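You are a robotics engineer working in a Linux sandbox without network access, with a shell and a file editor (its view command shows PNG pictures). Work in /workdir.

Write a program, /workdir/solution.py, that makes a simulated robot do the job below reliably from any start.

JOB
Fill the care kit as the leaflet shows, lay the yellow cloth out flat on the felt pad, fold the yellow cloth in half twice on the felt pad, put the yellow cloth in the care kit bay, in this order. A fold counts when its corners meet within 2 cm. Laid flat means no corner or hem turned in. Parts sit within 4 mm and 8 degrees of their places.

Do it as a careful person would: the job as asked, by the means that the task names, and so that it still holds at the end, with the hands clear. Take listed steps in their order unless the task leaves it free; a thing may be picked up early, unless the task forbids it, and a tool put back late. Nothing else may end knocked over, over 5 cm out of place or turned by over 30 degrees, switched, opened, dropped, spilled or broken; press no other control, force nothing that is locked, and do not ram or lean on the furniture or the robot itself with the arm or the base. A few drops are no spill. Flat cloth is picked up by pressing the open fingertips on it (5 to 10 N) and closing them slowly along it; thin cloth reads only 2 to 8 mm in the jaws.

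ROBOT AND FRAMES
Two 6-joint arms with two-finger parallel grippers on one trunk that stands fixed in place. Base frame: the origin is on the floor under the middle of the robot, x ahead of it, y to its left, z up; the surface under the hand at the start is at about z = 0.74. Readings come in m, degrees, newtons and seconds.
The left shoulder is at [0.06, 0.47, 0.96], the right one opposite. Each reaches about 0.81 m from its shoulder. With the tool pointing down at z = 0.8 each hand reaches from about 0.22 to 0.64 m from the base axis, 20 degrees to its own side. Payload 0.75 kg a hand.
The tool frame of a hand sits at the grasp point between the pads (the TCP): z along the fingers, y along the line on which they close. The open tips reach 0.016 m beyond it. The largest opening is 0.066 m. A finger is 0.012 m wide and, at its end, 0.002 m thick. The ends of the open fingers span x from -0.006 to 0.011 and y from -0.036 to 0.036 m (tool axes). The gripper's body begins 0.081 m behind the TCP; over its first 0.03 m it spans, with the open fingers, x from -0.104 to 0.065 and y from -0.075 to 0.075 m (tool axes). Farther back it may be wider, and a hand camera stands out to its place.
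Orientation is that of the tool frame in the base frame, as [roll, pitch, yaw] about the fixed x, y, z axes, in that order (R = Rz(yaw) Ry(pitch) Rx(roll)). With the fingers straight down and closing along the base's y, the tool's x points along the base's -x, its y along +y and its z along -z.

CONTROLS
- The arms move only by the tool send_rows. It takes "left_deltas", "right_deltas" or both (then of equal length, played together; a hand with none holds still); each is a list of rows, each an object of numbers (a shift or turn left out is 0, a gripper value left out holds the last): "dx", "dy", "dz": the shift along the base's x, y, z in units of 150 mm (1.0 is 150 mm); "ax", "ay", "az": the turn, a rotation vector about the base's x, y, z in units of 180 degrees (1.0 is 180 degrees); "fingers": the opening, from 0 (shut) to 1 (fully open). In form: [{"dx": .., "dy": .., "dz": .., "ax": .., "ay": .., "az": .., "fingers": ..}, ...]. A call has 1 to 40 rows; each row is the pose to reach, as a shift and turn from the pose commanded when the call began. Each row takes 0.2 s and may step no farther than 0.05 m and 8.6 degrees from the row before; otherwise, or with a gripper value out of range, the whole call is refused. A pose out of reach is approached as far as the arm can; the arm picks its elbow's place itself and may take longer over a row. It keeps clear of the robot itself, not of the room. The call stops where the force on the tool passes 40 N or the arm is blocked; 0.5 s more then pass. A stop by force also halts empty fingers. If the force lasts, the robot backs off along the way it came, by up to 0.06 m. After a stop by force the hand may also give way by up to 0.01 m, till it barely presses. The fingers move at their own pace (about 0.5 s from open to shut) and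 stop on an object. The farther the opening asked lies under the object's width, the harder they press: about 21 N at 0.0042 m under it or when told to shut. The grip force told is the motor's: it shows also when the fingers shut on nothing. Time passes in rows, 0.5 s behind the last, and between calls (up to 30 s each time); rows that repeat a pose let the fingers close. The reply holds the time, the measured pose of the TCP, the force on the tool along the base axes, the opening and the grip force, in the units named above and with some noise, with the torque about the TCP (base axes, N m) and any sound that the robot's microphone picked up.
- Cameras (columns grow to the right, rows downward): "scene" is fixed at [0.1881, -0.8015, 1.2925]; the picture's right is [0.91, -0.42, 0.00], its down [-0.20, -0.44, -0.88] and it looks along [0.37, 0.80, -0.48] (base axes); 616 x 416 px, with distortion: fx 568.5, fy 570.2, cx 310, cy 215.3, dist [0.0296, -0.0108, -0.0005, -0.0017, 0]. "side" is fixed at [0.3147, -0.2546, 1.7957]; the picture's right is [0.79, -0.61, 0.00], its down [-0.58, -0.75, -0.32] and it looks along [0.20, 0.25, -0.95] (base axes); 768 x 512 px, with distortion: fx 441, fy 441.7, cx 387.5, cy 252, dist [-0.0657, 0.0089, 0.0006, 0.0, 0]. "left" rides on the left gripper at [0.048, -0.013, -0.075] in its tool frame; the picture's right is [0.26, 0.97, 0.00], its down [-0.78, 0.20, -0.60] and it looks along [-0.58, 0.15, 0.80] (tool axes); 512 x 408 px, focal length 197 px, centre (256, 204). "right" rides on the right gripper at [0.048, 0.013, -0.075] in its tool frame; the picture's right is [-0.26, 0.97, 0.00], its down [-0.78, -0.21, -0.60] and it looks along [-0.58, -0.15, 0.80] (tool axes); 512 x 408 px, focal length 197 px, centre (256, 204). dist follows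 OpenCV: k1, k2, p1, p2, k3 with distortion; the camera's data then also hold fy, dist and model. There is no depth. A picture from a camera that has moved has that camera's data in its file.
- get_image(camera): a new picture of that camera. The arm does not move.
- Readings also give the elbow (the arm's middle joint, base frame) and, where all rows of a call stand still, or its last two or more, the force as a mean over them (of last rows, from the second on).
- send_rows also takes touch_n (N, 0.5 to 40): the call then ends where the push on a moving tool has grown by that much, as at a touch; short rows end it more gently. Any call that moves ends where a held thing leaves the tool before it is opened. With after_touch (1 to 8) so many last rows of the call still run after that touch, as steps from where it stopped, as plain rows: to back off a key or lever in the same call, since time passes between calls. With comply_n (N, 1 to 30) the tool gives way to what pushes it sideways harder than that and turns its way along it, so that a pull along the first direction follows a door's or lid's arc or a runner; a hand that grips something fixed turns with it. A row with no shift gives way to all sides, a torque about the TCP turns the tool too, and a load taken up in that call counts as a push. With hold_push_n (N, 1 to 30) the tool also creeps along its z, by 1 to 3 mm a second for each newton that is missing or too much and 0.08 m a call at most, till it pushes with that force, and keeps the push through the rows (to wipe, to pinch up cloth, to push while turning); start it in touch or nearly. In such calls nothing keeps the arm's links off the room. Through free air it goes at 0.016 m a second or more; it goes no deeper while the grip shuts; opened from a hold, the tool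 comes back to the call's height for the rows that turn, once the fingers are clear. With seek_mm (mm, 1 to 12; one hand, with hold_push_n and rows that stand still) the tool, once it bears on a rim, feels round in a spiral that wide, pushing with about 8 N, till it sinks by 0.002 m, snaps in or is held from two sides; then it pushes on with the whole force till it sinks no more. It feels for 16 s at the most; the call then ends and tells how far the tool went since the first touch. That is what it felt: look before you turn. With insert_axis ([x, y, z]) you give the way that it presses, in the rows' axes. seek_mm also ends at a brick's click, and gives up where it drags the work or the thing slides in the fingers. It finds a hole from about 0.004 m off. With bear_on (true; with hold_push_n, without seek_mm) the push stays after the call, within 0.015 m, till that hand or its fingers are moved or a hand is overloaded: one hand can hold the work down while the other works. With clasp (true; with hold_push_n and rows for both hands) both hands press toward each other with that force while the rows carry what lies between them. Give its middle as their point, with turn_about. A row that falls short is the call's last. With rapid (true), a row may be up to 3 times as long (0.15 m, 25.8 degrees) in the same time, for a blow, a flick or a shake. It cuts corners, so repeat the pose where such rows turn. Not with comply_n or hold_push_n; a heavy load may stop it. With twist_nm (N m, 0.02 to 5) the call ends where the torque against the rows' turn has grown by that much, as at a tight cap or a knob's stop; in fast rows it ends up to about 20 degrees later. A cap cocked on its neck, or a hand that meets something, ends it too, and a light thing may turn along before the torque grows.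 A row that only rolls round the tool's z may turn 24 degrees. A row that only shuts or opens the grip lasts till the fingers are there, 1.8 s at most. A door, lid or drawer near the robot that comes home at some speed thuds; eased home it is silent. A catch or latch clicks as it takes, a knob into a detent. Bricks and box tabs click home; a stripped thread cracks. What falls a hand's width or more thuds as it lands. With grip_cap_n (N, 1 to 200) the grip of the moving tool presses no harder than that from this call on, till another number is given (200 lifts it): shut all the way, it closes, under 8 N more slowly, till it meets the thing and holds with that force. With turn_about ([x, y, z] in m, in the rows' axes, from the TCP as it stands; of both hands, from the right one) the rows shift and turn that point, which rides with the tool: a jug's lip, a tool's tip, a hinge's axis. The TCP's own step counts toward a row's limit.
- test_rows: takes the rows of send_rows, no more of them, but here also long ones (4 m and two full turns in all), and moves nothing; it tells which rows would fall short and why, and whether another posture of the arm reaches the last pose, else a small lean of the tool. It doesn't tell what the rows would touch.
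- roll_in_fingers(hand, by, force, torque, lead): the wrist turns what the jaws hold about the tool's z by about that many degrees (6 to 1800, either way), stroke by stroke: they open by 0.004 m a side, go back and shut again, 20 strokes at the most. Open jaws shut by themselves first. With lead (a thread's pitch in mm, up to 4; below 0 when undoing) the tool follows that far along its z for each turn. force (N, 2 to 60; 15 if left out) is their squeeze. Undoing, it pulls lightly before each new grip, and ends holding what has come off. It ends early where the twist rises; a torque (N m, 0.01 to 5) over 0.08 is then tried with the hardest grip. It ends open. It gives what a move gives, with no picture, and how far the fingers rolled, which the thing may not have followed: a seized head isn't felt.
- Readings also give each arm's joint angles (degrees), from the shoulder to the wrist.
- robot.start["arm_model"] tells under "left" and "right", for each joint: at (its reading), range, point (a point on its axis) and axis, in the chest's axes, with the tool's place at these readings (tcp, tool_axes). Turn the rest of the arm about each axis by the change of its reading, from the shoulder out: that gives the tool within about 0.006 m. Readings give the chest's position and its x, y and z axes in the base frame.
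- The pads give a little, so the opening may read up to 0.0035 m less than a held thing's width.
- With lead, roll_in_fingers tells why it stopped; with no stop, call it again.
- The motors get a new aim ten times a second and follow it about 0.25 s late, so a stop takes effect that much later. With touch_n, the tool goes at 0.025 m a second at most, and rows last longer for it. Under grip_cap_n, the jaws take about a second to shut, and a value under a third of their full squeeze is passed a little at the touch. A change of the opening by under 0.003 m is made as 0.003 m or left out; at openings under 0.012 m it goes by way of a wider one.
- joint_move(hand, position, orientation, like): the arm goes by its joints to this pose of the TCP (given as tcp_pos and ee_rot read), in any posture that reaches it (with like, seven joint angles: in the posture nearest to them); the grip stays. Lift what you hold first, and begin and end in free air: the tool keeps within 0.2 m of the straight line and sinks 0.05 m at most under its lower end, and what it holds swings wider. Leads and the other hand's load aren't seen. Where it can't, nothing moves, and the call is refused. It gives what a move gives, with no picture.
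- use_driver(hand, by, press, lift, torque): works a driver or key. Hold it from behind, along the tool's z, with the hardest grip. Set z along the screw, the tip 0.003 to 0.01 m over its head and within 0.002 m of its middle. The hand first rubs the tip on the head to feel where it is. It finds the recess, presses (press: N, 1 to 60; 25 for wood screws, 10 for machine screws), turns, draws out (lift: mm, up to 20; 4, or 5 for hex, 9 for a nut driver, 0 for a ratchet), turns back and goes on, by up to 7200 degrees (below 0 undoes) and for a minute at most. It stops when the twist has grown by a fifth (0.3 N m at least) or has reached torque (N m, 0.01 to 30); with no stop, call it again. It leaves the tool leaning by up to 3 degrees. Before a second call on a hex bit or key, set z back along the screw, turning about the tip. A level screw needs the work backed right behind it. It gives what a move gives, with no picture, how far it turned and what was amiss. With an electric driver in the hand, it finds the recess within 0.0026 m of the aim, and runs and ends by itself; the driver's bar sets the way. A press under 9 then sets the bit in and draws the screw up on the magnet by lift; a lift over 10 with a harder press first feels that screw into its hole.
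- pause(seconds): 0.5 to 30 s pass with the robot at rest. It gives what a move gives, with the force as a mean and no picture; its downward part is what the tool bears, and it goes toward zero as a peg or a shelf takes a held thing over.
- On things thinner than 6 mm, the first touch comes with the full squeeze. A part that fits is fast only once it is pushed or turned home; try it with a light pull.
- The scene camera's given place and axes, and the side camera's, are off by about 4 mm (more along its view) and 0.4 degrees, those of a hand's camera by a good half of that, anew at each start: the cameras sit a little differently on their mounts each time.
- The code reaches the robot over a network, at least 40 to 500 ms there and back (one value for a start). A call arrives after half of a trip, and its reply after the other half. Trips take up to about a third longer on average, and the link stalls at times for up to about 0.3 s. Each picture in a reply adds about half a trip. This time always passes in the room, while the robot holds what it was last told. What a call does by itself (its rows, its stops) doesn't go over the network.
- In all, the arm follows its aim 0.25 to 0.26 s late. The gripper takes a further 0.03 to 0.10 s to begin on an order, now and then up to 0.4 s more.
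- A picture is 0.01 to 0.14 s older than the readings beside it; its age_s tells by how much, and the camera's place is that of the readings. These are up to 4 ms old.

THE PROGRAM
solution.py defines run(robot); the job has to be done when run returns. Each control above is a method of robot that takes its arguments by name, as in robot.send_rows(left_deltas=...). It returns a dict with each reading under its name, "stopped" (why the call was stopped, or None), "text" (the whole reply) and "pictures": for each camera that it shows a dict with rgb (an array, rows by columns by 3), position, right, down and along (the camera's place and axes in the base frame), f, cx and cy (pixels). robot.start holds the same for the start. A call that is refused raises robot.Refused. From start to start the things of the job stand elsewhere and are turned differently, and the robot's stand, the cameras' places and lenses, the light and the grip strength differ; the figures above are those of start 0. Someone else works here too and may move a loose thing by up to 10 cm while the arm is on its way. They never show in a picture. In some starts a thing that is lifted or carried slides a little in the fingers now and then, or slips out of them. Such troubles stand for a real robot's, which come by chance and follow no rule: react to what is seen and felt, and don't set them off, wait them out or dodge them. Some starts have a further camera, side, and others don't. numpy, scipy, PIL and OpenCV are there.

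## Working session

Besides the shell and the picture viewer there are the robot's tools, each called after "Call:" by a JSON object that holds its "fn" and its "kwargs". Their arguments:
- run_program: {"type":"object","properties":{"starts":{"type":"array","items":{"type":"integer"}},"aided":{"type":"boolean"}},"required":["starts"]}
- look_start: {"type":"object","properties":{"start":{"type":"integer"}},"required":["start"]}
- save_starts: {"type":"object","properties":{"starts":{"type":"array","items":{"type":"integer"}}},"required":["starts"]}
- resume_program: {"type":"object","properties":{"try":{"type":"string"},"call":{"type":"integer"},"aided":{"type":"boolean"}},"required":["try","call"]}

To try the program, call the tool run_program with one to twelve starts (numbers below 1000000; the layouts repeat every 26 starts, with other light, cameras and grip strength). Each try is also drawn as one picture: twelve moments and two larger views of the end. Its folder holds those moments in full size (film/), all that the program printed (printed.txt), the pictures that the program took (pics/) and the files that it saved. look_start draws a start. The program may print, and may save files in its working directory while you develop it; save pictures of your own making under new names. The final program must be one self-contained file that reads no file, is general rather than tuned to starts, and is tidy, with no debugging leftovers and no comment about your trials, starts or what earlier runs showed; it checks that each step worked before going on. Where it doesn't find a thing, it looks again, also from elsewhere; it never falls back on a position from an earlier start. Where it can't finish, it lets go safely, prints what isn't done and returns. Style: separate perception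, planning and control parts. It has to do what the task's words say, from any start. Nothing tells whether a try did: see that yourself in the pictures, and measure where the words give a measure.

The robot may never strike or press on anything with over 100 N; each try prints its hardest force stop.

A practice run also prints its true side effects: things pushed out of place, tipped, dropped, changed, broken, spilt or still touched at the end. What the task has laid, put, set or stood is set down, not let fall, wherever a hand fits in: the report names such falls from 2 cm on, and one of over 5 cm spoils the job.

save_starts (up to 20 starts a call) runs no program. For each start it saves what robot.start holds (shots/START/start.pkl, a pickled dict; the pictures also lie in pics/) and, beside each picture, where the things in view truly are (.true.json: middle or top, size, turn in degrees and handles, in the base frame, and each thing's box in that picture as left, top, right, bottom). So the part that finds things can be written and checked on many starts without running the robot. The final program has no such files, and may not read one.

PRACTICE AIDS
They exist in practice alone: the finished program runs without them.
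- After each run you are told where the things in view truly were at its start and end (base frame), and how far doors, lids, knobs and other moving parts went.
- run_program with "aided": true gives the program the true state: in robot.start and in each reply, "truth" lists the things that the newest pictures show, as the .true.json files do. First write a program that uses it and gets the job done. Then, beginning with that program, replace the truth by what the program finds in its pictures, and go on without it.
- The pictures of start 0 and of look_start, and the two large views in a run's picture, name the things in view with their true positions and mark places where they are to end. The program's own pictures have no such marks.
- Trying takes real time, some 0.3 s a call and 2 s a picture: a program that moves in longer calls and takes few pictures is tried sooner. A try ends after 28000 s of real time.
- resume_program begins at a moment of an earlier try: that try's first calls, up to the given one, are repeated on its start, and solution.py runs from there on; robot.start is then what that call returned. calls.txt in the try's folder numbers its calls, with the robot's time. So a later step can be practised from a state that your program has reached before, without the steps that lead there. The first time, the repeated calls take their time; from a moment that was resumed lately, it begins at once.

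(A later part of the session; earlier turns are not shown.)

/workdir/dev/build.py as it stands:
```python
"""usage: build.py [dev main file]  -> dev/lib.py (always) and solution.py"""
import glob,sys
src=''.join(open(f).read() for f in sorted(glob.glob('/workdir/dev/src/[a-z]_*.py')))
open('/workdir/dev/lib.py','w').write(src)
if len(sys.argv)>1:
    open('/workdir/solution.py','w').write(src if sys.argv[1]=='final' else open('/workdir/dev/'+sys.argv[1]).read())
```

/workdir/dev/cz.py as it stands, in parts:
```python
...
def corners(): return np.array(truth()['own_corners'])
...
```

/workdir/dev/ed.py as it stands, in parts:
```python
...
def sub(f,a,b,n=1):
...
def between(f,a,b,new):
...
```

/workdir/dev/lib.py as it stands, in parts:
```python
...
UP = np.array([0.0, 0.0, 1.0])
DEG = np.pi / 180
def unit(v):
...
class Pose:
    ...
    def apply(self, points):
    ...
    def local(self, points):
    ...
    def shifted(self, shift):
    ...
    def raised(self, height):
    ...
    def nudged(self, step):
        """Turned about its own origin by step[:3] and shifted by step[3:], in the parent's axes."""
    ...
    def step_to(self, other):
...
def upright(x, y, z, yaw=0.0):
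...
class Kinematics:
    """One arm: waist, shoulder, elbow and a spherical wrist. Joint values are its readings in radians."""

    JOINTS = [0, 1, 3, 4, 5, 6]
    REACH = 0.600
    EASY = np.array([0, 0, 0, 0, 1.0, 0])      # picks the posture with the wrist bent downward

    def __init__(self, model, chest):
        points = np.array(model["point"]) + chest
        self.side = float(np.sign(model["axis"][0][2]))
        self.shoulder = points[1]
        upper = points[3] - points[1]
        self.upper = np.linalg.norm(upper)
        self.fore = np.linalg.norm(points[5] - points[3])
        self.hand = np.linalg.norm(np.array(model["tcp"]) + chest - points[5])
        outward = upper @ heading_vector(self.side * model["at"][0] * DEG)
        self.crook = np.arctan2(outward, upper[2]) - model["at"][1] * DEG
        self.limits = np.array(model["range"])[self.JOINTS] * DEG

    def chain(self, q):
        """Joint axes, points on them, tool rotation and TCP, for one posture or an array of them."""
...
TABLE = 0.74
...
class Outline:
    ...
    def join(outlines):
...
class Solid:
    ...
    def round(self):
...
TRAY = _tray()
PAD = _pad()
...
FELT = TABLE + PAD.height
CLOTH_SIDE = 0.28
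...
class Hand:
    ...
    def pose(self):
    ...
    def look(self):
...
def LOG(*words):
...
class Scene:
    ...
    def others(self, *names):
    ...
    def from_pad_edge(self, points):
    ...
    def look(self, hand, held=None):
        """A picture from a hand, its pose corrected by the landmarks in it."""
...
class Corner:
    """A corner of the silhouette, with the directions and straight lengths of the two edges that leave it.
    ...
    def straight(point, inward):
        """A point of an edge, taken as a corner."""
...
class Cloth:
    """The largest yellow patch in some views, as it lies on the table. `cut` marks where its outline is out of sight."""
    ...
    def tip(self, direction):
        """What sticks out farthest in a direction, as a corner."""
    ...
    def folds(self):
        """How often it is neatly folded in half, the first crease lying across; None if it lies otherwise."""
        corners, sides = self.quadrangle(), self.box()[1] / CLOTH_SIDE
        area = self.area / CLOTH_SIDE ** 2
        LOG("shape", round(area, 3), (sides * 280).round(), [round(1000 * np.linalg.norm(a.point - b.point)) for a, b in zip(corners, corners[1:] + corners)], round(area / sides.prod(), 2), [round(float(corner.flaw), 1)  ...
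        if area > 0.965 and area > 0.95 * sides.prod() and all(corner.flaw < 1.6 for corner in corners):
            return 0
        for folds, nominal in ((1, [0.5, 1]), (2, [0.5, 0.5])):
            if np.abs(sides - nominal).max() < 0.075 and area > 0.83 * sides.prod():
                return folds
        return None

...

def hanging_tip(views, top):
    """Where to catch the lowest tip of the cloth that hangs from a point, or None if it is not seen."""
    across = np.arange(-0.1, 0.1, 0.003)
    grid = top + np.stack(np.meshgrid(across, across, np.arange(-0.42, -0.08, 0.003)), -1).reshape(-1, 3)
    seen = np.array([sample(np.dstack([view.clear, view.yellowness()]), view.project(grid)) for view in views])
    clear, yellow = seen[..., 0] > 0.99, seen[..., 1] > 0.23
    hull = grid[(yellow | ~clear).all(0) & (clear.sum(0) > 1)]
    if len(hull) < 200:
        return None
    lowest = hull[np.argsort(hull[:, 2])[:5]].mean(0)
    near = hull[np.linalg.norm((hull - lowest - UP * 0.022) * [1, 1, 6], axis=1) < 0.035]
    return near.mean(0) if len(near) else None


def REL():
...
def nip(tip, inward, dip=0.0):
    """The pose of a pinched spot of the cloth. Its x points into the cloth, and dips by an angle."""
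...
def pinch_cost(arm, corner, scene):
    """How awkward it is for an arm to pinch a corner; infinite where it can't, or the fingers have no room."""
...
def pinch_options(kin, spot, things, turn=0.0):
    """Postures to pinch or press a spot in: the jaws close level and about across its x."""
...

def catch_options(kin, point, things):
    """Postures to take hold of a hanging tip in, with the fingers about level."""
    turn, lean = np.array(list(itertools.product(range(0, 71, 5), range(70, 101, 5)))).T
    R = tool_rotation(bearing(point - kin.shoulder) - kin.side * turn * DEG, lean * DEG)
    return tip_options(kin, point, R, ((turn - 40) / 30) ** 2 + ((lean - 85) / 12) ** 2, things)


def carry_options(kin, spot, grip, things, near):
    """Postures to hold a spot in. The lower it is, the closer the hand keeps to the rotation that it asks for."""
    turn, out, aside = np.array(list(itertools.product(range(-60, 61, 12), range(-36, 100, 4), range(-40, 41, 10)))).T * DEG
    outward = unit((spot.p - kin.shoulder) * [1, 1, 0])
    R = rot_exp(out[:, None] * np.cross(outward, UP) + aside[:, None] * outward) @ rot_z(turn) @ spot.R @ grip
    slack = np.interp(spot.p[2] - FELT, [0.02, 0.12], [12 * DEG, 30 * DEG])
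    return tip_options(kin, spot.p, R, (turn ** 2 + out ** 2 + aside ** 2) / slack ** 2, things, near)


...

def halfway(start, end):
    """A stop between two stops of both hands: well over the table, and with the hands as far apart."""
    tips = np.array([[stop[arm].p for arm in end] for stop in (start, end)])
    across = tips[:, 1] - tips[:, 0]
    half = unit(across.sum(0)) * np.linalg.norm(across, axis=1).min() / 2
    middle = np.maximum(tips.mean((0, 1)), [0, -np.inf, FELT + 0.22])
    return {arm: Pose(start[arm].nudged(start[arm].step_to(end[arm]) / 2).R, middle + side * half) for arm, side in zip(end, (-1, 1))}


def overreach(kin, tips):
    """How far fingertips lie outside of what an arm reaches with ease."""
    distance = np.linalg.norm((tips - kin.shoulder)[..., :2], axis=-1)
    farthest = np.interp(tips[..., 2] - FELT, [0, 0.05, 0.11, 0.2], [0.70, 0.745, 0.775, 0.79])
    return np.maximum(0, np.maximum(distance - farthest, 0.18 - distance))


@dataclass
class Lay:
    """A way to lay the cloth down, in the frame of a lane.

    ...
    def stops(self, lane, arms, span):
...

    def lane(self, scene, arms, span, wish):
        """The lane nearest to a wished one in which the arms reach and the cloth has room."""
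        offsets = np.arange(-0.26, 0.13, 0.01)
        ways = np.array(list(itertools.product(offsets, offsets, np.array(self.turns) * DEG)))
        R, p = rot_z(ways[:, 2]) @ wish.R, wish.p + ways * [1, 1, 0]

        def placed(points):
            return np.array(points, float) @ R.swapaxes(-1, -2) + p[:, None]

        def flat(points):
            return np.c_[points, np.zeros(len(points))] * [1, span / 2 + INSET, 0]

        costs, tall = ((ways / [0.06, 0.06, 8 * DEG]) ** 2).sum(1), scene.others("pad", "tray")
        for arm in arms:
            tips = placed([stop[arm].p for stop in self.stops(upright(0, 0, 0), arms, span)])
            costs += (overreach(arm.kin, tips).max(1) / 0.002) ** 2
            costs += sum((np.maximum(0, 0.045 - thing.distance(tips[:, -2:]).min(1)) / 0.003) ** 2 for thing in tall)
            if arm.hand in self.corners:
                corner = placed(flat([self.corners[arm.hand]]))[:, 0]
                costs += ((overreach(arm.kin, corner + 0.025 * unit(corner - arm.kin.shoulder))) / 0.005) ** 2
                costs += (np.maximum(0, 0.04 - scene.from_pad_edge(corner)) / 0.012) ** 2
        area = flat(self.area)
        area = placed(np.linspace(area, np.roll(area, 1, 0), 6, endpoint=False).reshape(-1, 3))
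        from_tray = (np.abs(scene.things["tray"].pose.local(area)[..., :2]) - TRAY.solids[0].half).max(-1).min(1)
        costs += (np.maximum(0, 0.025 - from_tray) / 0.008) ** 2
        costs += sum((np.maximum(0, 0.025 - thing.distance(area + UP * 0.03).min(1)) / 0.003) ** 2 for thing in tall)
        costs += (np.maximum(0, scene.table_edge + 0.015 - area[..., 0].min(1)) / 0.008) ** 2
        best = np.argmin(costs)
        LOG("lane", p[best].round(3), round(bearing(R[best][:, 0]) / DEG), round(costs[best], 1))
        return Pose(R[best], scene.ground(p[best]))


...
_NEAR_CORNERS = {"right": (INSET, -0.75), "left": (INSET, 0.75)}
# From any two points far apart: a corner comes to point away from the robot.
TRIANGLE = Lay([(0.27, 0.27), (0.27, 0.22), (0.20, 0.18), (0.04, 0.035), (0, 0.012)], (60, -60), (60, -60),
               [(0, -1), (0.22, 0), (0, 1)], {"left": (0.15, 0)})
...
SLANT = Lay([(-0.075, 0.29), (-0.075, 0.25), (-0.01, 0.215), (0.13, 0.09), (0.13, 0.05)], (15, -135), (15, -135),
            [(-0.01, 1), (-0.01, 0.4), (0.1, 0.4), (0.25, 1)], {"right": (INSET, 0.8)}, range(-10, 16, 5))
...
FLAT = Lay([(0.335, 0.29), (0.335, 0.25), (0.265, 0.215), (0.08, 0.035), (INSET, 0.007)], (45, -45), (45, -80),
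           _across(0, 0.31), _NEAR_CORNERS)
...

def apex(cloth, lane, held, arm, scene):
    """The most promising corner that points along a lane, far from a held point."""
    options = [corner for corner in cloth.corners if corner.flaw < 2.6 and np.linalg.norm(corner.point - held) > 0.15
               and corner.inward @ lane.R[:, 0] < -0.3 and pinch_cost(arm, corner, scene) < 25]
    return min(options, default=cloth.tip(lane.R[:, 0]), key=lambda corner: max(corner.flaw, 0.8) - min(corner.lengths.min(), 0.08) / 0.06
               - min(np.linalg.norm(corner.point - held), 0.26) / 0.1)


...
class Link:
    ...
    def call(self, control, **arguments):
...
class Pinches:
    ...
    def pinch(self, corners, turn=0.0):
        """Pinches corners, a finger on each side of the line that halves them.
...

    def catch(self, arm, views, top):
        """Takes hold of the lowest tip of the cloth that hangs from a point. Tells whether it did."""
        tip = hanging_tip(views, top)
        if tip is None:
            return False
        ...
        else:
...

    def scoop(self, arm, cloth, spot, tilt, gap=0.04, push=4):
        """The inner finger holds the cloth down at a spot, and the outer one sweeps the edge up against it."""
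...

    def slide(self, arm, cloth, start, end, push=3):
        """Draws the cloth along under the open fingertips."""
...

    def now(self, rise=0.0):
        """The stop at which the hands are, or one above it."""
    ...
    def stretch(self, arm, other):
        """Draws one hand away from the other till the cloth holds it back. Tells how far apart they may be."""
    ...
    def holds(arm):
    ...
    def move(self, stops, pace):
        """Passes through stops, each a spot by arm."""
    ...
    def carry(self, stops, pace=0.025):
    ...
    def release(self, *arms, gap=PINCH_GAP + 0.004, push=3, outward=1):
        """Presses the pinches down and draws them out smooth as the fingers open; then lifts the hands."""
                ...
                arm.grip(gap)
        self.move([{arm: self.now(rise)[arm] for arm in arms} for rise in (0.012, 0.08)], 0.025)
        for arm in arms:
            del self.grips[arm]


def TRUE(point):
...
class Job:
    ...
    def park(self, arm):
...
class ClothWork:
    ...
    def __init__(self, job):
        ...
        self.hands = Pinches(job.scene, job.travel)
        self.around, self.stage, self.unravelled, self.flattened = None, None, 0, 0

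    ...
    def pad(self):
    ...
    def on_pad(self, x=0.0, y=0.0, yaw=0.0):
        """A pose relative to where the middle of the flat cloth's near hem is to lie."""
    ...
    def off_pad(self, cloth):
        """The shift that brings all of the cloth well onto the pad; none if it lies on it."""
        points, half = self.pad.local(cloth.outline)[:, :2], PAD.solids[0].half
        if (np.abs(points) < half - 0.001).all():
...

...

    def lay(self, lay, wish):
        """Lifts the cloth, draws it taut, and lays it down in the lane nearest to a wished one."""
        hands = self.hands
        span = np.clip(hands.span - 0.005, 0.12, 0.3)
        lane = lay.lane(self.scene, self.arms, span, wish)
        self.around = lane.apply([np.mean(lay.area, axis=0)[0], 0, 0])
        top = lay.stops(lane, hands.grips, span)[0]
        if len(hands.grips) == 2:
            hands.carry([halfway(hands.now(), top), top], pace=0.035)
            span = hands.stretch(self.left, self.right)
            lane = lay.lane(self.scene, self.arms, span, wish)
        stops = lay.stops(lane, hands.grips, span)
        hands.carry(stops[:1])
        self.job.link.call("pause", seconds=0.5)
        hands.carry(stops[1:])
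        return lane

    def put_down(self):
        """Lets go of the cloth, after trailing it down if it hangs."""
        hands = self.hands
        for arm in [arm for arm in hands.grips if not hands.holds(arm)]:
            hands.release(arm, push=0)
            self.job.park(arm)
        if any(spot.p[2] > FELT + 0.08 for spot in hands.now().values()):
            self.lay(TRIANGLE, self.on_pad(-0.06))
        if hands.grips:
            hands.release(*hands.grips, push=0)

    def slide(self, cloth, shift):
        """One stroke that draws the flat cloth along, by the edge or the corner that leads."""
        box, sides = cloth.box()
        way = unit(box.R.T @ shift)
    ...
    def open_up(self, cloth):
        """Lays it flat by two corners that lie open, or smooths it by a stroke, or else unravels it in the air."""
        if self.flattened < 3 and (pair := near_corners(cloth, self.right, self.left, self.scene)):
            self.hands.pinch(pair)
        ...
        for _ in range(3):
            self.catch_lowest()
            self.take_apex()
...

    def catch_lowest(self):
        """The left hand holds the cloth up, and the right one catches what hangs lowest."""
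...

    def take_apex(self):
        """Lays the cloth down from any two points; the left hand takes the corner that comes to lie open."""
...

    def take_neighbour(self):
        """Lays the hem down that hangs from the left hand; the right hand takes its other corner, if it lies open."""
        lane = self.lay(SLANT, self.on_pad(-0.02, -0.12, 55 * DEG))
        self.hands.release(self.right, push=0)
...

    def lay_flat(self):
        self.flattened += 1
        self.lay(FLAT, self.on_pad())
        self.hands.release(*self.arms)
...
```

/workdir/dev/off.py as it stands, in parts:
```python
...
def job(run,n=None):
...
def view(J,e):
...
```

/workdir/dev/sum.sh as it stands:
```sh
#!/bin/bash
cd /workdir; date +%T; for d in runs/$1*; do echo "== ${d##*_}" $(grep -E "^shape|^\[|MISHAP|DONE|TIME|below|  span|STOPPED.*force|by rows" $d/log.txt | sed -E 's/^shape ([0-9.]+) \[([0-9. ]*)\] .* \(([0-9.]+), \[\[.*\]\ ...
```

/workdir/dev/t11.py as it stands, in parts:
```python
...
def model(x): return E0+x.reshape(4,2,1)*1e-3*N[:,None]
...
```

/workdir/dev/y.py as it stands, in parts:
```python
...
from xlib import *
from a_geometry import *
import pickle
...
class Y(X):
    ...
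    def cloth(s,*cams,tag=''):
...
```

View /workdir/view/a.png

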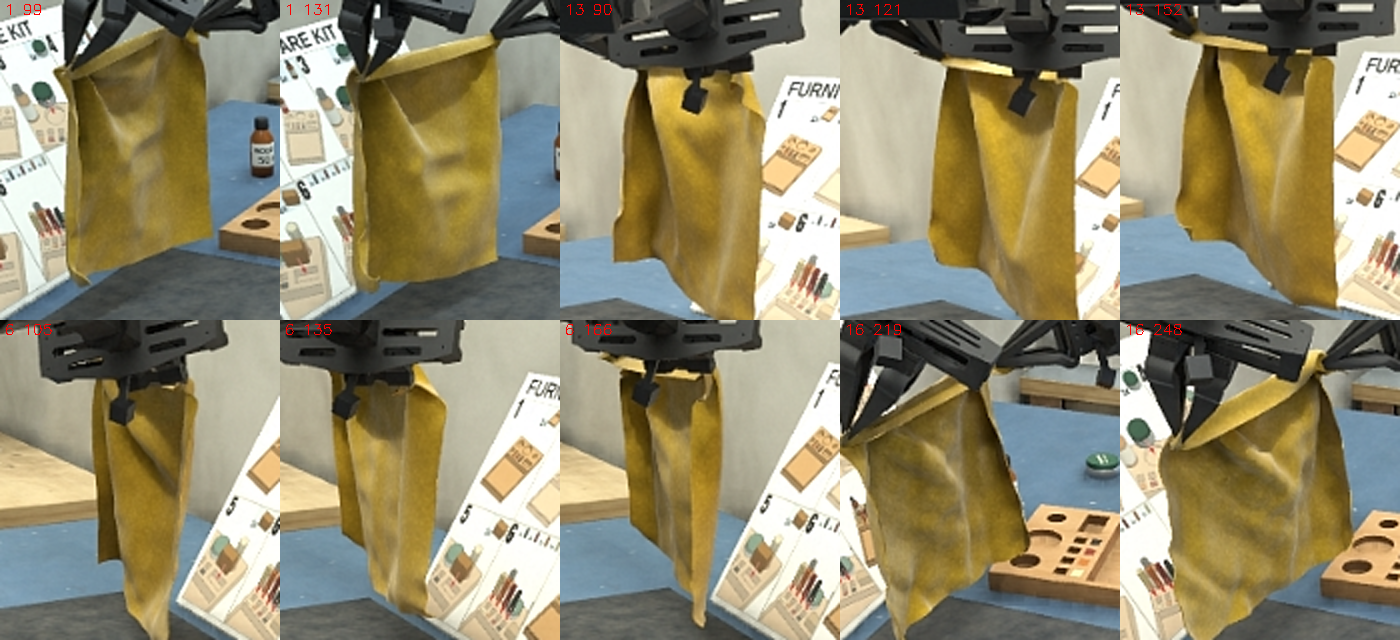

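```bash
cd /workdir; cat dev/off.py; cat dev/ed.py; cat dev/ck.py; cat dev/m_c1.py; cat dev/src/b_models.py
```

```text
"""offline views of a logged run (development only)"""
import sys; sys.path.insert(0,'/workdir/dev')
import pickle,glob,numpy as np,lib,ck
from lib import *
class Fake:
    Refused=Exception
    def __init__(s,start): s.start=start; s.truth={}; s.n=0
def job(run,n=None):
    D=pickle.load(open(f'/workdir/runs/{run}/log.pkl','rb'))
    ns=sorted(int(f.split('_')[-1][:-4]) for f in glob.glob(f'/workdir/runs/{run}/ck_*.pkl'))
    k=ns[-1] if n is None else ([m for m in ns if m<=n] or ns[:1])[-1]
    return ck.load(Fake(D['start']),run,k),D['log']
def view(J,e):
    J.link.readings=e['read']; arm=J.left if e['cam']=='left' else J.right
    v=View(e['pic'],arm.camera,arm.gain); v.hide_fingers(arm.pose,arm.gap); return v
def K(e): return np.array(e['truth']['yellow cloth']['own_corners'])
"""editing helpers (development only)"""
def sub(f,a,b,n=1):
    f='/workdir/dev/'+(f if '/' in f or f.startswith(('m_','cz')) else 'src/'+f)+('' if f.endswith('.py') else '.py')
    s=open(f).read(); assert a in s,(f,a); open(f,'w').write(s.replace(a,b) if n==0 else s.replace(a,b,n))
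def between(f,a,b,new):
    f='/workdir/dev/src/'+f+'.py'; s=open(f).read(); i=s.index(a); j=len(s) if b is None else s.index(b,i+1); open(f,'w').write(s[:i]+new+s[j:])
"""checkpoints of a Job for resume_program (development only)"""
import pickle,glob,lib
def _ids():
    d={'shape:'+n:s for n,s in lib.SHAPES.items()}; d.update({'part:'+p.name:p for p in lib.PARTS}); return d
def save(job,rec,tag='',quiet=True):
    back={id(v):k for k,v in _ids().items()}; back[id(rec)]='robot'
    rec.pause(seconds=0.5)
    class P(pickle.Pickler):
        def persistent_id(s,o): return back.get(id(o))
    keep=job.link.readings; job.link.readings=None
    P(open(f'ck_{rec.n}.pkl','wb')).dump((job,rec.n,rec.truth)); job.link.readings=keep
    lib.LOG('ck',rec.n)
def load(rec,run,n):
    ids=_ids(); ids['robot']=rec
    class U(pickle.Unpickler):
        def persistent_load(s,k): return ids[k]
    job,rec.n,truth=U(open(f'/workdir/runs/{run}/ck_{n}.pkl','rb')).load(); rec.truth=truth|rec.truth
    job.link.readings=rec.start
    if not hasattr(job.link,'aims'): job.link.aims={}
    if hasattr(job,'W'): job.W.__dict__.setdefault('flattened',0)
    return job
import sys; sys.path.insert(0,'/workdir/dev')
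from cz import *
def body(J,W,r):
    if not J.scene.things: quick_survey(J); ck.save(J,r)
    cloth_loop(J,W,r,16,520)
run=main(body)


# ======================================================================================
# Models: the shapes and colours of the things of the job, and of the gripper
# ======================================================================================

TABLE = 0.74
WORK_AREA = np.array([[0.24, -0.66], [0.90, 0.66]])
TABLE_COLOUR = np.array([120.0, 150.0, 176.0])

# Mean and spread of log(red / green), log(blue / green) and log(brightness), with the table at TABLE_COLOUR.
MATERIALS = {
    "table": ([-0.20, 0.15, 5.02], [0.030, 0.022, 0.20]),
    "felt": ([-0.02, -0.01, 4.70], [0.028, 0.028, 0.15]),
    "wood": ([0.20, -0.31, 5.12], [0.080, 0.075, 0.33]),
    "cork": ([0.16, -0.29, 5.10], [0.060, 0.090, 0.33]),
    "paper": ([0.00, -0.03, 5.42], [0.030, 0.040, 0.17]),
    "label": ([0.00, -0.03, 5.00], [0.035, 0.035, 0.42]),
    "cloth": ([0.19, -0.91, 5.02], [0.055, 0.200, 0.25]),
    "amber": ([0.42, -0.40, 4.35], [0.170, 0.300, 0.35]),
    "black": ([-0.02, -0.02, 3.95], [0.050, 0.050, 0.40]),
    "lid": ([-0.38, -0.16, 4.62], [0.110, 0.060, 0.28]),
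    "steel": ([-0.11, 0.06, 4.62], [0.080, 0.070, 0.25]),
    "handle": ([0.40, -0.28, 4.28], [0.110, 0.160, 0.25]),
    "brass": ([0.19, -0.62, 4.55], [0.080, 0.180, 0.20]),
    "bristle": ([0.04, -0.17, 5.28], [0.050, 0.090, 0.25]),
    "green": ([-0.22, -0.20, 4.85], [0.045, 0.035, 0.30]),
    "cream": ([0.04, -0.24, 5.12], [0.045, 0.100, 0.35]),
    "orange": ([0.47, -0.60, 4.70], [0.100, 0.150, 0.35]),
    "red": ([0.68, -0.17, 4.35], [0.170, 0.090, 0.35]),
}


@dataclass
class Outline:
    """Points on edges. `contrast` weighs the colours so that they rise toward an edge's left, seen
    from above; where it is zero, any change of colour counts."""

    points: np.ndarray
    along: np.ndarray
    contrast: np.ndarray

    def where(self, keep):
        return Outline(self.points[keep], self.along[keep], self.contrast[keep])

    @staticmethod
    def of_lines(corners, spacing, contrast=(0, 0, 0)):
        points, along = [], []
        for a, b in zip(corners[:-1], corners[1:]):
            count = max(1, round(np.linalg.norm(b - a) / spacing))
            points += [a + (b - a) * (i + 1) / (count + 1) for i in range(count)]
            along += [unit(b - a)] * count
        return Outline(np.array(points), np.array(along), np.tile(np.array(contrast, float), (len(points), 1)))

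    @staticmethod
    def join(outlines):
        return Outline(*[np.vstack([getattr(o, name) for o in outlines]) for name in ("points", "along", "contrast")])


@dataclass
class Solid:
    """An upright prism. `half` is (radius,) or the half sides of a rectangle. Its lower and upper rims
    show as edges, set in by their bevels, unless those are None."""

    material: str
    bottom: float
    top: float
    half: tuple
    centre: tuple = (0.0, 0.0)
    bevels: tuple = (0.0003, 0.0003)

    @property
    def round(self):
        return len(self.half) == 1

    def rim(self, height, inset=0.0):
        """The corners round the prism, anticlockwise, the first one repeated."""
        if self.round:
            angles = np.linspace(0, 2 * np.pi, 41)
            corners = np.c_[np.cos(angles), np.sin(angles)]
        else:
            corners = np.array([[1, 1], [-1, 1], [-1, -1], [1, -1], [1, 1]])
        return np.c_[corners * np.subtract(self.half, inset) + self.centre, np.full(len(corners), height)]

    def distance(self, points):
        flat = np.abs(points[..., :2] - self.centre)
        if self.round:
            side = np.hypot(flat[..., 0], flat[..., 1]) - self.half[0]
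        else:
            side = np.maximum(flat[..., 0] - self.half[0], flat[..., 1] - self.half[1])
        end = np.maximum(self.bottom - points[..., 2], points[..., 2] - self.top)
        return np.where((side > 0) & (end > 0), np.hypot(side, end), np.maximum(side, end))

    def skin(self, spacing):
        """Patches of the surface: their middles, and their outward normals times their areas."""
        points, faces = [], []
        rim = self.rim(0)[::2] if self.round else self.rim(0)
        layers = max(1, round((self.top - self.bottom) / spacing))
        for a, b in zip(rim[:-1], rim[1:]):
            count = max(1, round(np.linalg.norm(b - a) / spacing))
            for i, j in itertools.product(range(count), range(layers)):
                height = self.bottom + (self.top - self.bottom) * (j + 0.5) / layers
                points.append(a + (b - a) * (i + 0.5) / count + UP * height)
                faces.append(np.cross(b - a, UP) / count * (self.top - self.bottom) / layers)
        sides = 2 * np.resize(self.half, 2)
        counts = np.maximum(2, np.round(sides / spacing)).astype(int)
        for cell in itertools.product(*map(range, counts)):
            place = ((np.array(cell) + 0.5) / counts - 0.5) * sides
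            if not self.round or np.hypot(*place) < self.half[0]:
                points += [np.r_[place + self.centre, self.top], np.r_[place + self.centre, self.bottom]]
                faces += [UP * np.prod(sides / counts), -UP * np.prod(sides / counts)]
        return np.array(points), np.array(faces)

    def outline(self, eye, spacing):
        """The edges and outlines that face an eye."""
        inset = 0.0 if self.round else self.bevels[0]
        low, high = self.rim(self.bottom + 0.001, inset), self.rim(self.top - 0.001, inset)
        facing = (np.cross(np.diff(low, axis=0), UP) * (eye - low[:-1])).sum(1) > 0
        sides = (facing != np.roll(facing, 1)) | (facing & (not self.round))
        lines = [np.array([low[i], high[i]]) for i in np.flatnonzero(sides) if any(self.bevels)]
        for height, bevel, whole in zip((self.bottom, self.top), self.bevels, (eye[2] < self.bottom, eye[2] > self.top)):
            if bevel is not None:
                rim = self.rim(height, bevel)
                lines += [rim[i:i + 2] for i in np.flatnonzero(facing | whole)]
        return [Outline.of_lines(line, spacing) for line in lines]


class Shape:
    """Solids stacked in a frame whose origin is the middle of the foot."""

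    def __init__(self, solids, spacing=0.003, markings=None):
        self.solids, self.markings = solids, markings
        self.height = max(solid.top for solid in solids)
        self.radius = max(np.linalg.norm(solid.half) for solid in solids)
        self.extent = np.hypot(self.radius, self.height / 2)
        self.round = all(solid.round for solid in solids)
        self.corners = np.vstack([solid.rim(z) for solid in solids for z in (solid.bottom, solid.top)])
        self.skin = []
        for solid in solids:
            points, faces = solid.skin(spacing)
            bare = self.distance(points + 0.0005 * unit(faces)) > 0
            self.skin.append((solid.material, points[bare], faces[bare]))

    def distance(self, points):
        return np.min([solid.distance(points) for solid in self.solids], axis=0)

    def rests(self):
        """Its ways to lie on the table other than upright, as poses with its middle over the origin."""
        turns = [rot_y(np.pi / 2)]
        if self.round and self.height < self.radius:
            turns.append(rot_y(np.pi))
        elif not self.round and len(set(self.solids[0].half)) > 1:
            turns.append(rot_y(np.pi / 2) @ rot_z(np.pi / 2))
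        return [Pose(R, UP * (TABLE - (self.corners @ R[2]).min()) - R[:, 2] * [1, 1, 0] * self.height / 2) for R in turns]

    def outline(self, eye):
        return self.markings or Outline.join([line for solid in self.solids for line in solid.outline(eye, 0.0012)])


@dataclass
class Thing:
    shape: Shape
    pose: Pose

    def distance(self, points):
        return self.shape.distance(self.pose.local(points))

    @property
    def middle(self):
        return self.pose.apply(UP * self.shape.height / 2)

    @property
    def extent(self):
        return self.shape.extent


@dataclass
class Part:
    """A part of the kit, held at one of the heights `grips` over its foot. Its pocket is a hollow in
    the tray's frame, in which it stands turned by `turn`."""

    name: str
    shape: Shape
    grips: tuple
    pocket: Solid
    turn: float = 0.0
    swatch: tuple = None

    @property
    def symmetry(self):
        """The least turn about its axis that leaves it as it was; zero for a round part."""
        half = self.shape.solids[0].half
        return 0.0 if self.shape.round else np.pi / 2 if half[0] == half[1] else np.pi

    @property
    def seat(self):
        return upright(*self.pocket.centre, self.pocket.bottom, self.turn)

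    def width(self, azimuth, height):
        """What the fingers close on when they come from this azimuth."""
        half = next(solid.half for solid in self.shape.solids if solid.top >= height)
        return 2 * (half[0] if self.shape.round else np.abs([np.sin(azimuth), np.cos(azimuth)]) @ half)


TRAY_HEIGHT = 0.026
BAY = Solid("wood", 0.006, TRAY_HEIGHT, (0.088, 0.088), (-0.054, 0.0))


def _pocket(u, v, depth, *half):
    return Solid("wood", TRAY_HEIGHT - depth, TRAY_HEIGHT, half, (u, v))


def _stick(colour, v, swatch):
    shape = Shape([Solid(colour, 0, 0.056, (0.007, 0.007))])
    return Part(f"{colour} filler stick", shape, (0.049,), _pocket(0.068, v, 0.014, 0.0078, 0.0078), swatch=swatch)


def _turned(*layers):
    """A round shape from layers of (material, top, radius, lower bevel, upper bevel), in millimetres."""
    solids, bottom = [], 0.0
    for material, top, radius, *bevels in layers:
        bevels = tuple(None if bevel is None else bevel / 1000 for bevel in bevels)
        solids.append(Solid(material, bottom, top / 1000, (radius / 1000,), bevels=bevels))
        bottom = top / 1000
    return Shape(solids)


# In the order of the leaflet. A stick's hole is the one beside the swatch of its colour.
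PARTS = [
    Part("small oil bottle",
         _turned(("amber", 16.5, 17.2, 0.4, None), ("label", 51.2, 17.3, 0.01, 0.01), ("amber", 59, 17.1, None, None),
                 ("amber", 69.5, 13, None, None), ("black", 86, 10.4, 0.2, 1.5)),
         (0.047, 0.079), _pocket(0.116, 0.062, 0.014, 0.0179)),
    Part("beeswax tin", _turned(("steel", 15.6, 25.2, 0.3, None), ("lid", 23.4, 25.2, 0.2, 0.9)),
         (0.023,), _pocket(0.116, 0.002, 0.009, 0.026)),
    Part("round wax dauber",
         _turned(("handle", 37.7, 12.1, 0.4, 0.01), ("brass", 48, 12.2, None, None), ("bristle", 73, 12.6, None, 0.9)),
         (0.040, 0.062), _pocket(0.116, -0.060, 0.014, 0.01285)),
    Part("cork rubbing block", Shape([Solid("cork", 0, 0.032, (0.025, 0.014))]),
         (0.028,), _pocket(0.064, -0.056, 0.014, 0.015, 0.026), turn=np.pi / 2),
    _stick("cream", 0.074, (0, 0.5, 0.5)),
    _stick("orange", 0.047, (0, -0.3, -0.7)),
    _stick("red", 0.020, (0, -0.8, -0.2)),
    _stick("black", -0.007, (-0.7, -0.3, 0)),
]


def _tray():
    body, darker = Solid("wood", 0, TRAY_HEIGHT, (0.150, 0.096)), (-0.5, -0.4, -0.1)
    lines = [Outline.of_lines(body.rim(TRAY_HEIGHT), 0.004, (1, 0, -0.3)),
             Outline.of_lines(BAY.rim(TRAY_HEIGHT), 0.004, darker)]
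    for part in PARTS:
        lines.append(Outline.of_lines(part.pocket.rim(TRAY_HEIGHT), 0.0015, darker))
        if part.swatch:
            swatch = Solid("wood", 0, 0, (0.006, 0.008), (0.0483, part.pocket.centre[1]))
            lines.append(Outline.of_lines(swatch.rim(TRAY_HEIGHT), 0.002, part.swatch))
    return Shape([body], 0.012, Outline.join(lines))


def _pad():
    body = Solid("felt", 0, 0.003, (0.175, 0.185))
    return Shape([body], 0.02, Outline.of_lines(body.rim(body.top), 0.005, (0.3, -0.3, -1)))


TRAY = _tray()
PAD = _pad()
STICK_BLOCK = Shape([Solid("green", 0, 0.018, (0.048, 0.040))], 0.006)
STICK_HOLES = np.array([[u, v, 0.006] for u in (-0.025, 0.025) for v in (-0.021, 0.021)])
LEAFLET = Shape([Solid("paper", 0, 0.297, (0.015, 0.21), (0.015, 0))], 0.02)
LEAFLET_REST = Pose(rot_y(27 * DEG), UP * TABLE)
SHAPES = {"tray": TRAY, "pad": PAD, "leaflet": LEAFLET, "stick block": STICK_BLOCK} | {part.name: part.shape for part in PARTS}
STANDING = upright(0, 0, TABLE)
FELT = TABLE + PAD.height
CLOTH_SIDE = 0.28

# One finger in the tool's frame, y counted from its inner face, as two convex pieces.
FINGER = [
    np.array([[7.3, 0.9, 17.3], [7.3, 3, 17.3], [-1.2, 0, 15.5], [-27.9, 7.8, -53.4], [18.1, 6.6, -37.4],
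              [14, 14, -14], [19, 19, -30], [-28, 20, -53]]) / 1000,
    np.array([[18, 6.6, -37], [21, 19, -31], [22, 27, -35], [23, 36, -44], [24, 40, -56], [22, 7, -62],
              [-28, 7.8, -53], [-28, 60, -70], [-20, 8, -75]]) / 1000,
]
# The straight edges of the right hand's open fingers that its camera sees against the room.
FINGER_EDGES = np.array([[[-1.2, 32.9, 15.5], [-28.0, 40.5, -53.4]], [[-1.3, -32.9, 15.5], [-27.8, -40.9, -53.4]],
                         [[7.5, 36.1, 17.4], [14.5, 47.2, -13.8]], [[7.5, -36.1, 17.4], [14.4, -47.1, -13.9]]]) / 1000
# The rest of the gripper, as boxes from corner to corner: rail, camera, counterweight and motor.
GRIPPER = np.array([[[-30, -75, -105], [30, 75, -76]], [[30, -32, -105], [66, 32, -72]],
                    [[-118, -25, -140], [-30, 25, -90]], [[-34, -34, -200], [34, 34, -105]]]) / 1000
# The whole gripper as balls: x, y, z and radius.
BALLS = np.array([[0, -48, -90, 36], [0, 0, -90, 36], [0, 48, -90, 36], [46, 0, -89, 34], [-55, 0, -115, 34],
                  [-95, 0, -115, 34], [0, 0, -135, 45], [0, 0, -185, 45], [0, 0, -50, 28]]) / 1000
FOREARM_RADIUS = 0.04
PADS = np.array([0.002, 0.0, 0.006])       # the point between the fingers that is laid on a part's axis
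TIPS = np.array([0.003, 0.0, 0.0165])
OPENING = 0.066
```

```bash
cd /workdir/dev; cat > e1.py <<'E'
from ed import *
sub('a_geometry','''        self.limits = np.array(model["range"])[self.JOINTS] * DEG
''','''        self.limits = np.array(model["range"])[self.JOINTS] * DEG
        self.limits[0, 1] = self.INWARD
''')
sub('a_geometry','''    REACH = 0.600
''','''    REACH = 0.600
    INWARD = 77 * DEG                          # beyond this the forearm meets the trunk
''')
sub('g_cloth','self.pad.local(cloth.outline)[:, :2], PAD.solids[0].half','self.pad.local(cloth.outline)[:, :2], np.array(PAD.solids[0].half)')
E
PYTHONPATH=. python e1.py; cd ..; python dev/build.py m_c1.py; cat > dev/o_map.py <<'E'
from off import *
lib.LOG=lambda *a:None
J,L=job('100_start2')
kin=J.right.kin; kin.limits[0,1]=77*DEG; print(J.left.kin.side,kin.side)
for inw in (-15,-5,5,30,70):
    print('inward',inw,'cols y=.10..+.02')
    for x in np.arange(.38,.25,-.02):
        print(f'{x:.2f}',' '.join(f"{min(pinch_options(kin,nip([x,y,TABLE],inw*DEG),[])[1],default=99):4.0f}" for y in np.arange(.10,.25,.02)))
E
python dev/o_map.py
```

```text
-1.0 1.0
inward -15 cols y=.10..+.02
0.38    7   10   14   99   99   99   99   99
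0.36    5    9   12   99   99   99   99   99
0.34    5    8   11   99   99   99   99   99
0.32    4    8   12   99   99   99   99   99
0.30    3    8   99   99   99   99   99   99
0.28    3    9   13   99   99   99   99   99
0.26    3    7   11   16   99   99   99   99
inward -5 cols y=.10..+.02
0.38    4    6   10   15   99   99   99   99
0.36    3    6    9   13   99   99   99   99
0.34    3    5    7   12   99   99   99   99
0.32    2    5    8   12   99   99   99   99
0.30    2    5    9   99   99   99   99   99
0.28    2    5   12   99   99   99   99   99
0.26    2    9   99   99   99   99   99   99
inward 5 cols y=.10..+.02
0.38    3    4    7   11   99   99   99   99
0.36    2    3    6    9   15   99   99   99
0.34    2    3    5    8   13   99   99   99
0.32    1    3    5    8   11   99   99   99
0.30    1    3    6   10   13   99   99   99
0.28    1    3    7   12   99   99   99   99
0.26    1    6   11   99   99   99   99   99
inward 30 cols y=.10..+.02
0.38    1    2    3    4   11   99   99   99
0.36    1    1    2    3    6   99   99   99
0.34    1    1    2    3    5   14   99   99
0.32    0    1    2    3    4    9   99   99
0.30    0    1    1    3    4    8   99   99
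0.28    0    1    2    3    6    9   14   99
0.26    0    1    3    7    9   12   14   99
inward 70 cols y=.10..+.02
0.38    1    1    2    2    6   99   99   99
0.36    1    1    1    2    3   99   99   99
0.34    0    1    1    2    2    9   99   99
0.32    0    1    1    1    2    3   99   99
0.30    0    0    1    1    2    3   99   99
0.28    0    0    1    1    1    2    6   99
0.26    0    0    1    1    1    2    3   99
```

```bash
cd /workdir/dev; cat > e1.py <<'E'
from ed import *
between('c_sight','def hanging_tip','def REL','')
between('d_zcloth','def catch_options','def carry_options','')
between('e_zcloth','    def catch(self','    def scoop(self','')
between('d_zcloth','def halfway','@dataclass\nclass Lay','''def halfway(start, end):
    """A stop between two stops: well over the table, and with two hands as far apart as they are."""
    tips = np.array([[stop[arm].p for arm in end] for stop in (start, end)])
    across = tips[:, -1] - tips[:, 0]
    half = unit(across.sum(0)) * np.linalg.norm(across, axis=1).min() / 2
    middle = np.maximum(tips.mean((0, 1)), [0, -np.inf, FELT + (0.22 if len(end) == 2 else 0.36)])
    return {arm: Pose(start[arm].nudged(start[arm].step_to(end[arm]) / 2).R, middle + side * half) for arm, side in zip(end, (-1, 1))}


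def overreach(kin, tips, spare=0.0):
    """How far fingertips lie outside of what an arm reaches with ease, and with some to spare."""
    way = tips - kin.shoulder
    distance = np.linalg.norm(way[..., :2], axis=-1)
    farthest = np.interp(tips[..., 2] - FELT, [0, 0.05, 0.11, 0.2], [0.70, 0.745, 0.775, 0.79])
    inward = (kin.side * np.arctan2(way[..., 1], way[..., 0]) - 69 * DEG) * distance
    return np.maximum(0, np.max([distance - farthest, 0.18 - distance, inward], axis=0) + spare)


''')
sub('d_zcloth','''    def lane(self, scene, arms, span, wish):
        """The lane nearest''','''    def lane(self, scene, arms, holding, span, wish):
        """The lane nearest''')
between('d_zcloth','        for arm in arms:\n            tips = placed','        best = np.argmin(costs)\n        LOG("lane"','''        for arm in holding:
            tips = placed([stop[arm].p for stop in self.stops(upright(0, 0, 0), holding, span)])
            costs += (overreach(arm.kin, tips).max(1) / 0.002) ** 2
            costs += sum((np.maximum(0, 0.045 - thing.distance(tips[:, -2:]).min(1)) / 0.003) ** 2 for thing in tall)
        for arm in [arm for arm in arms if arm.hand in self.corners]:
            corner = placed(flat([self.corners[arm.hand]]))[:, 0]
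            costs += (overreach(arm.kin, corner, 0.02) / 0.005) ** 2 + (np.maximum(0, 0.04 - scene.from_pad_edge(corner)) / 0.012) ** 2
        area = flat(self.area)
        area = np.linspace(area, np.roll(area, 1, 0), 6, endpoint=False).reshape(-1, 3)
        area, mirrored = placed(area), placed(area * [1, -1, 1])
        from_tray = (np.abs(scene.things["tray"].pose.local(area)[..., :2]) - TRAY.solids[0].half).max(-1).min(1)
        costs += (np.maximum(0, 0.025 - from_tray) / 0.008) ** 2
        for points, give in ((area, 0.003), (mirrored, 0.01)):
            costs += sum((np.maximum(0, 0.025 - thing.distance(points + UP * 0.03).min(1)) / give) ** 2 for thing in tall)
        costs += (np.maximum(0, scene.table_edge + 0.015 - area[..., 0].min(1)) / 0.008) ** 2
''')
sub('d_zcloth','''# From any two points far apart''','''# From any one point: the corner farthest from it lands first, and is drawn out straight.
TRAIL = Lay([(-0.07, 0.45), (-0.04, 0.39), (0.16, 0.2), (0.30, 0.13)], (-170, -150), (-170, -150),
            [(0.01, -1), (0.15, -1.5), (0.15, 1.5), (0.01, 1)], {"right": (0.08, 0)})
# From any two points far apart''')
between('g_cloth','    def lay(self','    def slide(self','''    def lay(self, lay, wish):
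        """Lifts the cloth, draws it taut if both hands hold it, and lays it down in the lane nearest to a wished one."""
        hands, both = self.hands, len(self.hands.grips) == 2
        span = np.clip(hands.span - 0.005, 0.12, 0.3) * both
        lane = lay.lane(self.scene, self.arms, hands.grips, span, wish)
        self.around = lane.apply([np.mean(lay.area, axis=0)[0], 0, 0])
        top = lay.stops(lane, hands.grips, span)[0]
        hands.carry([halfway(hands.now(), top), top], pace=0.035)
        if both:
            span = hands.stretch(self.left, self.right)
            lane = lay.lane(self.scene, self.arms, hands.grips, span, wish)
            hands.carry(lay.stops(lane, hands.grips, span)[:1])
        self.job.link.call("pause", seconds=0.5)
        hands.carry(lay.stops(lane, hands.grips, span)[1:])
        return lane

    def put_down(self):
        """Lets go of the cloth, after lowering it if it hangs."""
        hands = self.hands
        for arm in [arm for arm in hands.grips if not hands.holds(arm)]:
            hands.release(arm, push=0)
            self.job.park(arm)
        with suppress(Mishap):
            if any(spot.p[2] > FELT + 0.15 for spot in hands.now().values()):
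                self.lay(TRIANGLE if len(hands.grips) == 2 else TRAIL, self.on_pad(-0.06))
        with suppress(Mishap):
            if any(spot.p[2] > FELT + 0.04 for spot in hands.now().values()):
                hands.carry([{arm: spot.raised(FELT + 0.03 - spot.p[2]) for arm, spot in hands.now().items()}])
        hands.release(*hands.grips, push=0)

''')
between('g_cloth','    def catch_lowest','    def take_apex','''    def take_lowest(self):
        """Trails the cloth down from the left hand; the right hand takes the end that lands first."""
        self.job.park(self.right)
        lane = self.lay(TRAIL, self.on_pad(-0.02, -0.16, 65 * DEG))
        self.hands.pinch({self.right: self.look(lane.apply([0.06, 0, 0]), 0.28).tip(-lane.R[:, 0])})

''')
sub('g_cloth','self.catch_lowest()','self.take_lowest()')
sub('g_cloth','self.on_pad(-0.02, -0.12, 55 * DEG)','self.on_pad(0, -0.12, 55 * DEG)')
sub('g_cloth','''        if self.flattened < 3 and (pair''','''        if cloth.area > 0.93 * CLOTH_SIDE ** 2 and not self.smoothed and (corner := blunt_corner(cloth, self.left, self.scene)):
            return self.smooth(corner)
        if self.flattened < 3 and (pair''')
sub('g_cloth','''    def lay_flat(self):
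        self.flattened += 1
''','''    def smooth(self, corner):
        """Lifts a corner that is turned in, so that it falls open, and lays it down again."""
        self.smoothed = True
        self.hands.pinch({self.left: corner})
        spot = self.hands.now()[self.left]
        self.hands.carry([{self.left: spot.shifted(spot.R @ [0.03, 0, 0.03])}, {self.left: spot.raised(-0.015)}])
        self.hands.release(self.left)

    def lay_flat(self):
        self.flattened, self.smoothed = self.flattened + 1, False
''')
sub('g_cloth','self.around, self.stage, self.unravelled, self.flattened = None, None, 0, 0','self.around, self.stage, self.unravelled, self.flattened, self.smoothed = None, None, 0, 0, False')
sub('d_zcloth','''def apex(cloth''','''def blunt_corner(cloth, arm, scene):
    """Of a cloth that lies nearly flat, the corner that falls shortest of its square, as it would lie; or None."""
    box, sides = cloth.box()
    signs = np.array([[-1, -1, 0], [1, -1, 0], [1, 1, 0], [-1, 1, 0]])
    points = box.apply(signs * np.r_[sides / 2 - 0.003, 0])
    worst = np.argmax(cdist(points, cloth.outline).min(1))
    corner = Corner(points[worst], -signs[worst, :2, None] * box.R.T[:2], np.zeros(2), np.pi / 2, 0)
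    return corner if pinch_cost(arm, corner, scene) < 25 else None


def apex(cloth''')
sub('c_sight','[round(float(corner.flaw), 1) for corner in corners], REL())','[round(float(corner.flaw), 1) for corner in corners], [TRUE(corner.point) and TRUE(corner.point)[:2] for corner in corners], REL())')
sub('c_sight','if area > 0.965 and area > 0.95 * sides.prod() and all(corner.flaw < 1.6 for corner in corners):','''hems = [np.linalg.norm(a.point - b.point) for a, b in zip(corners, np.roll(corners, 1))]
        if area > 0.96 and area > 0.95 * sides.prod() and min(hems) > 0.265 and all(corner.flaw < 1.3 for corner in corners):''')
sub('e_zcloth','''        self.move([{arm: self.now(rise)[arm] for arm in arms} for rise in (0.012, 0.08)], 0.025)
        for arm in arms:
            del self.grips[arm]
''','''        rises = [{arm: self.now(rise)[arm] for arm in arms} for rise in (0.012, 0.08)]
        try:
            if arms:
                self.move(rises, 0.025)
        finally:
            for arm in arms:
                del self.grips[arm]
''')
sub('cz','catch_lowest','take_lowest smooth')
sub('m_c1','16,520','16,430')
E
PYTHONPATH=. python e1.py; cd ..; python dev/build.py m_c1.py; sed -i 's/s\/_lowest\/catch\/;/s\/lowest\/lo\/;/' dev/sum.sh; cat > dev/o_map.py <<'E'
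from off import *
lib.LOG=lambda *a:None
for s in (0,1,2,3,4,5,6,8,9,10,13,16):
    J,L=job(f'100_start{s}'); W=J.W
    for a in J.arms: a.kin.limits[0,1]=77*DEG
    out=[]
    for lay,hold,span,wish in ((TRAIL,[J.left],0,W.on_pad(-.02,-.16,65*DEG)),(SLANT,J.arms,.2,W.on_pad(0,-.12,55*DEG)),(FLAT,J.arms,.2,W.on_pad())):
        lane=lay.lane(J.scene,J.arms,hold,span,wish)
        o=f'{lane.p[:2].round(2)} {lane.yaw/DEG:.0f}'
        if lay is TRAIL: o+=' '+str([round(min(pinch_options(J.right.kin,lane@nip([x,0,0],0),J.scene.others('pad'))[1],default=99)) for x in (.03,.07,.11,.15)])
        if lay is SLANT: o+=' '+str([round(min(pinch_options(J.right.kin,lane@nip([.036,y,0],-52*DEG),J.scene.others('pad'))[1],default=99)) for y in (.08,.105,.13)])
        out.append(o)
    print(s,W.pad.p[:2].round(2),J.scene.things['tray'].pose.p[:2].round(2),round(J.scene.table_edge,2),*out,sep=' | ')
e=[e for e in L if e['tag']=='lay_flat'][-1]; c=Cloth([view(J,e)],J.scene); print(c.folds(),blunt_corner(c,J.left,J.scene))
E
python dev/o_map.py
```

```text
0 | [0.55 0.22] | [ 0.5  -0.11] | 0.17 | [0.38 0.03] 65 [0, 1, 2, 99] | [0.39 0.04] 55 [3, 4, 8] | [0.3  0.17] -0
1 | [0.56 0.17] | [ 0.51 -0.14] | 0.18 | [ 0.38 -0.01] 65 [0, 0, 1, 2] | [0.39 0.02] 55 [2, 2, 3] | [0.3  0.14] -0
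2 | [0.55 0.27] | [ 0.49 -0.06] | 0.18 | [0.3  0.07] 66 [0, 1, 2, 99] | [0.38 0.06] 51 [7, 9, 99] | [0.28 0.22] -4
3 | [0.56 0.36] | [0.58 0.03] | 0.18 | [0.31 0.07] 65 [0, 1, 2, 99] | [0.39 0.05] 50 [6, 8, 12] | [0.42 0.09] -10
4 | [0.56 0.26] | [ 0.48 -0.08] | 0.18 | [0.31 0.08] 64 [0, 1, 3, 99] | [0.39 0.05] 54 [4, 5, 8] | [0.3  0.22] -6
5 | [0.56 0.21] | [ 0.52 -0.1 ] | 0.18 | [0.38 0.03] 64 [0, 1, 2, 99] | [0.39 0.04] 54 [3, 4, 8] | [0.3  0.17] -1
6 | [0.55 0.17] | [ 0.54 -0.15] | 0.17 | [ 0.38 -0.02] 65 [0, 0, 1, 2] | [0.39 0.02] 55 [2, 2, 3] | [0.3  0.14] 0
8 | [0.56 0.26] | [ 0.5  -0.07] | 0.18 | [0.3  0.07] 64 [0, 1, 2, 99] | [0.38 0.04] 54 [4, 5, 8] | [0.3  0.21] -6
9 | [0.55 0.37] | [0.49 0.06] | 0.18 | [0.27 0.09] 60 [0, 1, 2, 99] | [0.36 0.07] 45 [10, 99, 99] | [0.34 0.11] -10
10 | [0.56 0.27] | [ 0.48 -0.05] | 0.18 | [0.32 0.08] 70 [0, 1, 3, 99] | [0.39 0.06] 50 [6, 8, 12] | [0.28 0.23] -5
13 | [0.61 0.21] | [ 0.56 -0.13] | 0.19 | [0.43 0.  ] 65 [0, 1, 3, 99] | [0.41 0.02] 55 [3, 3, 4] | [0.35 0.16] -5
16 | [0.56 0.26] | [ 0.51 -0.07] | 0.18 | [0.3  0.07] 64 [0, 1, 2, 99] | [0.38 0.05] 54 [4, 5, 10] | [0.3  0.22] -6
None Corner(point=array([0.24622677, 0.08490144, 0.74340768]), edges=array([[ 0.98045909, -0.19672307,  0.        ],
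       [ 0.19672307,  0.98045909,  0.        ]]), lengths=array([0., 0.]), angle=1.5707963267948966, flaw=0)
```

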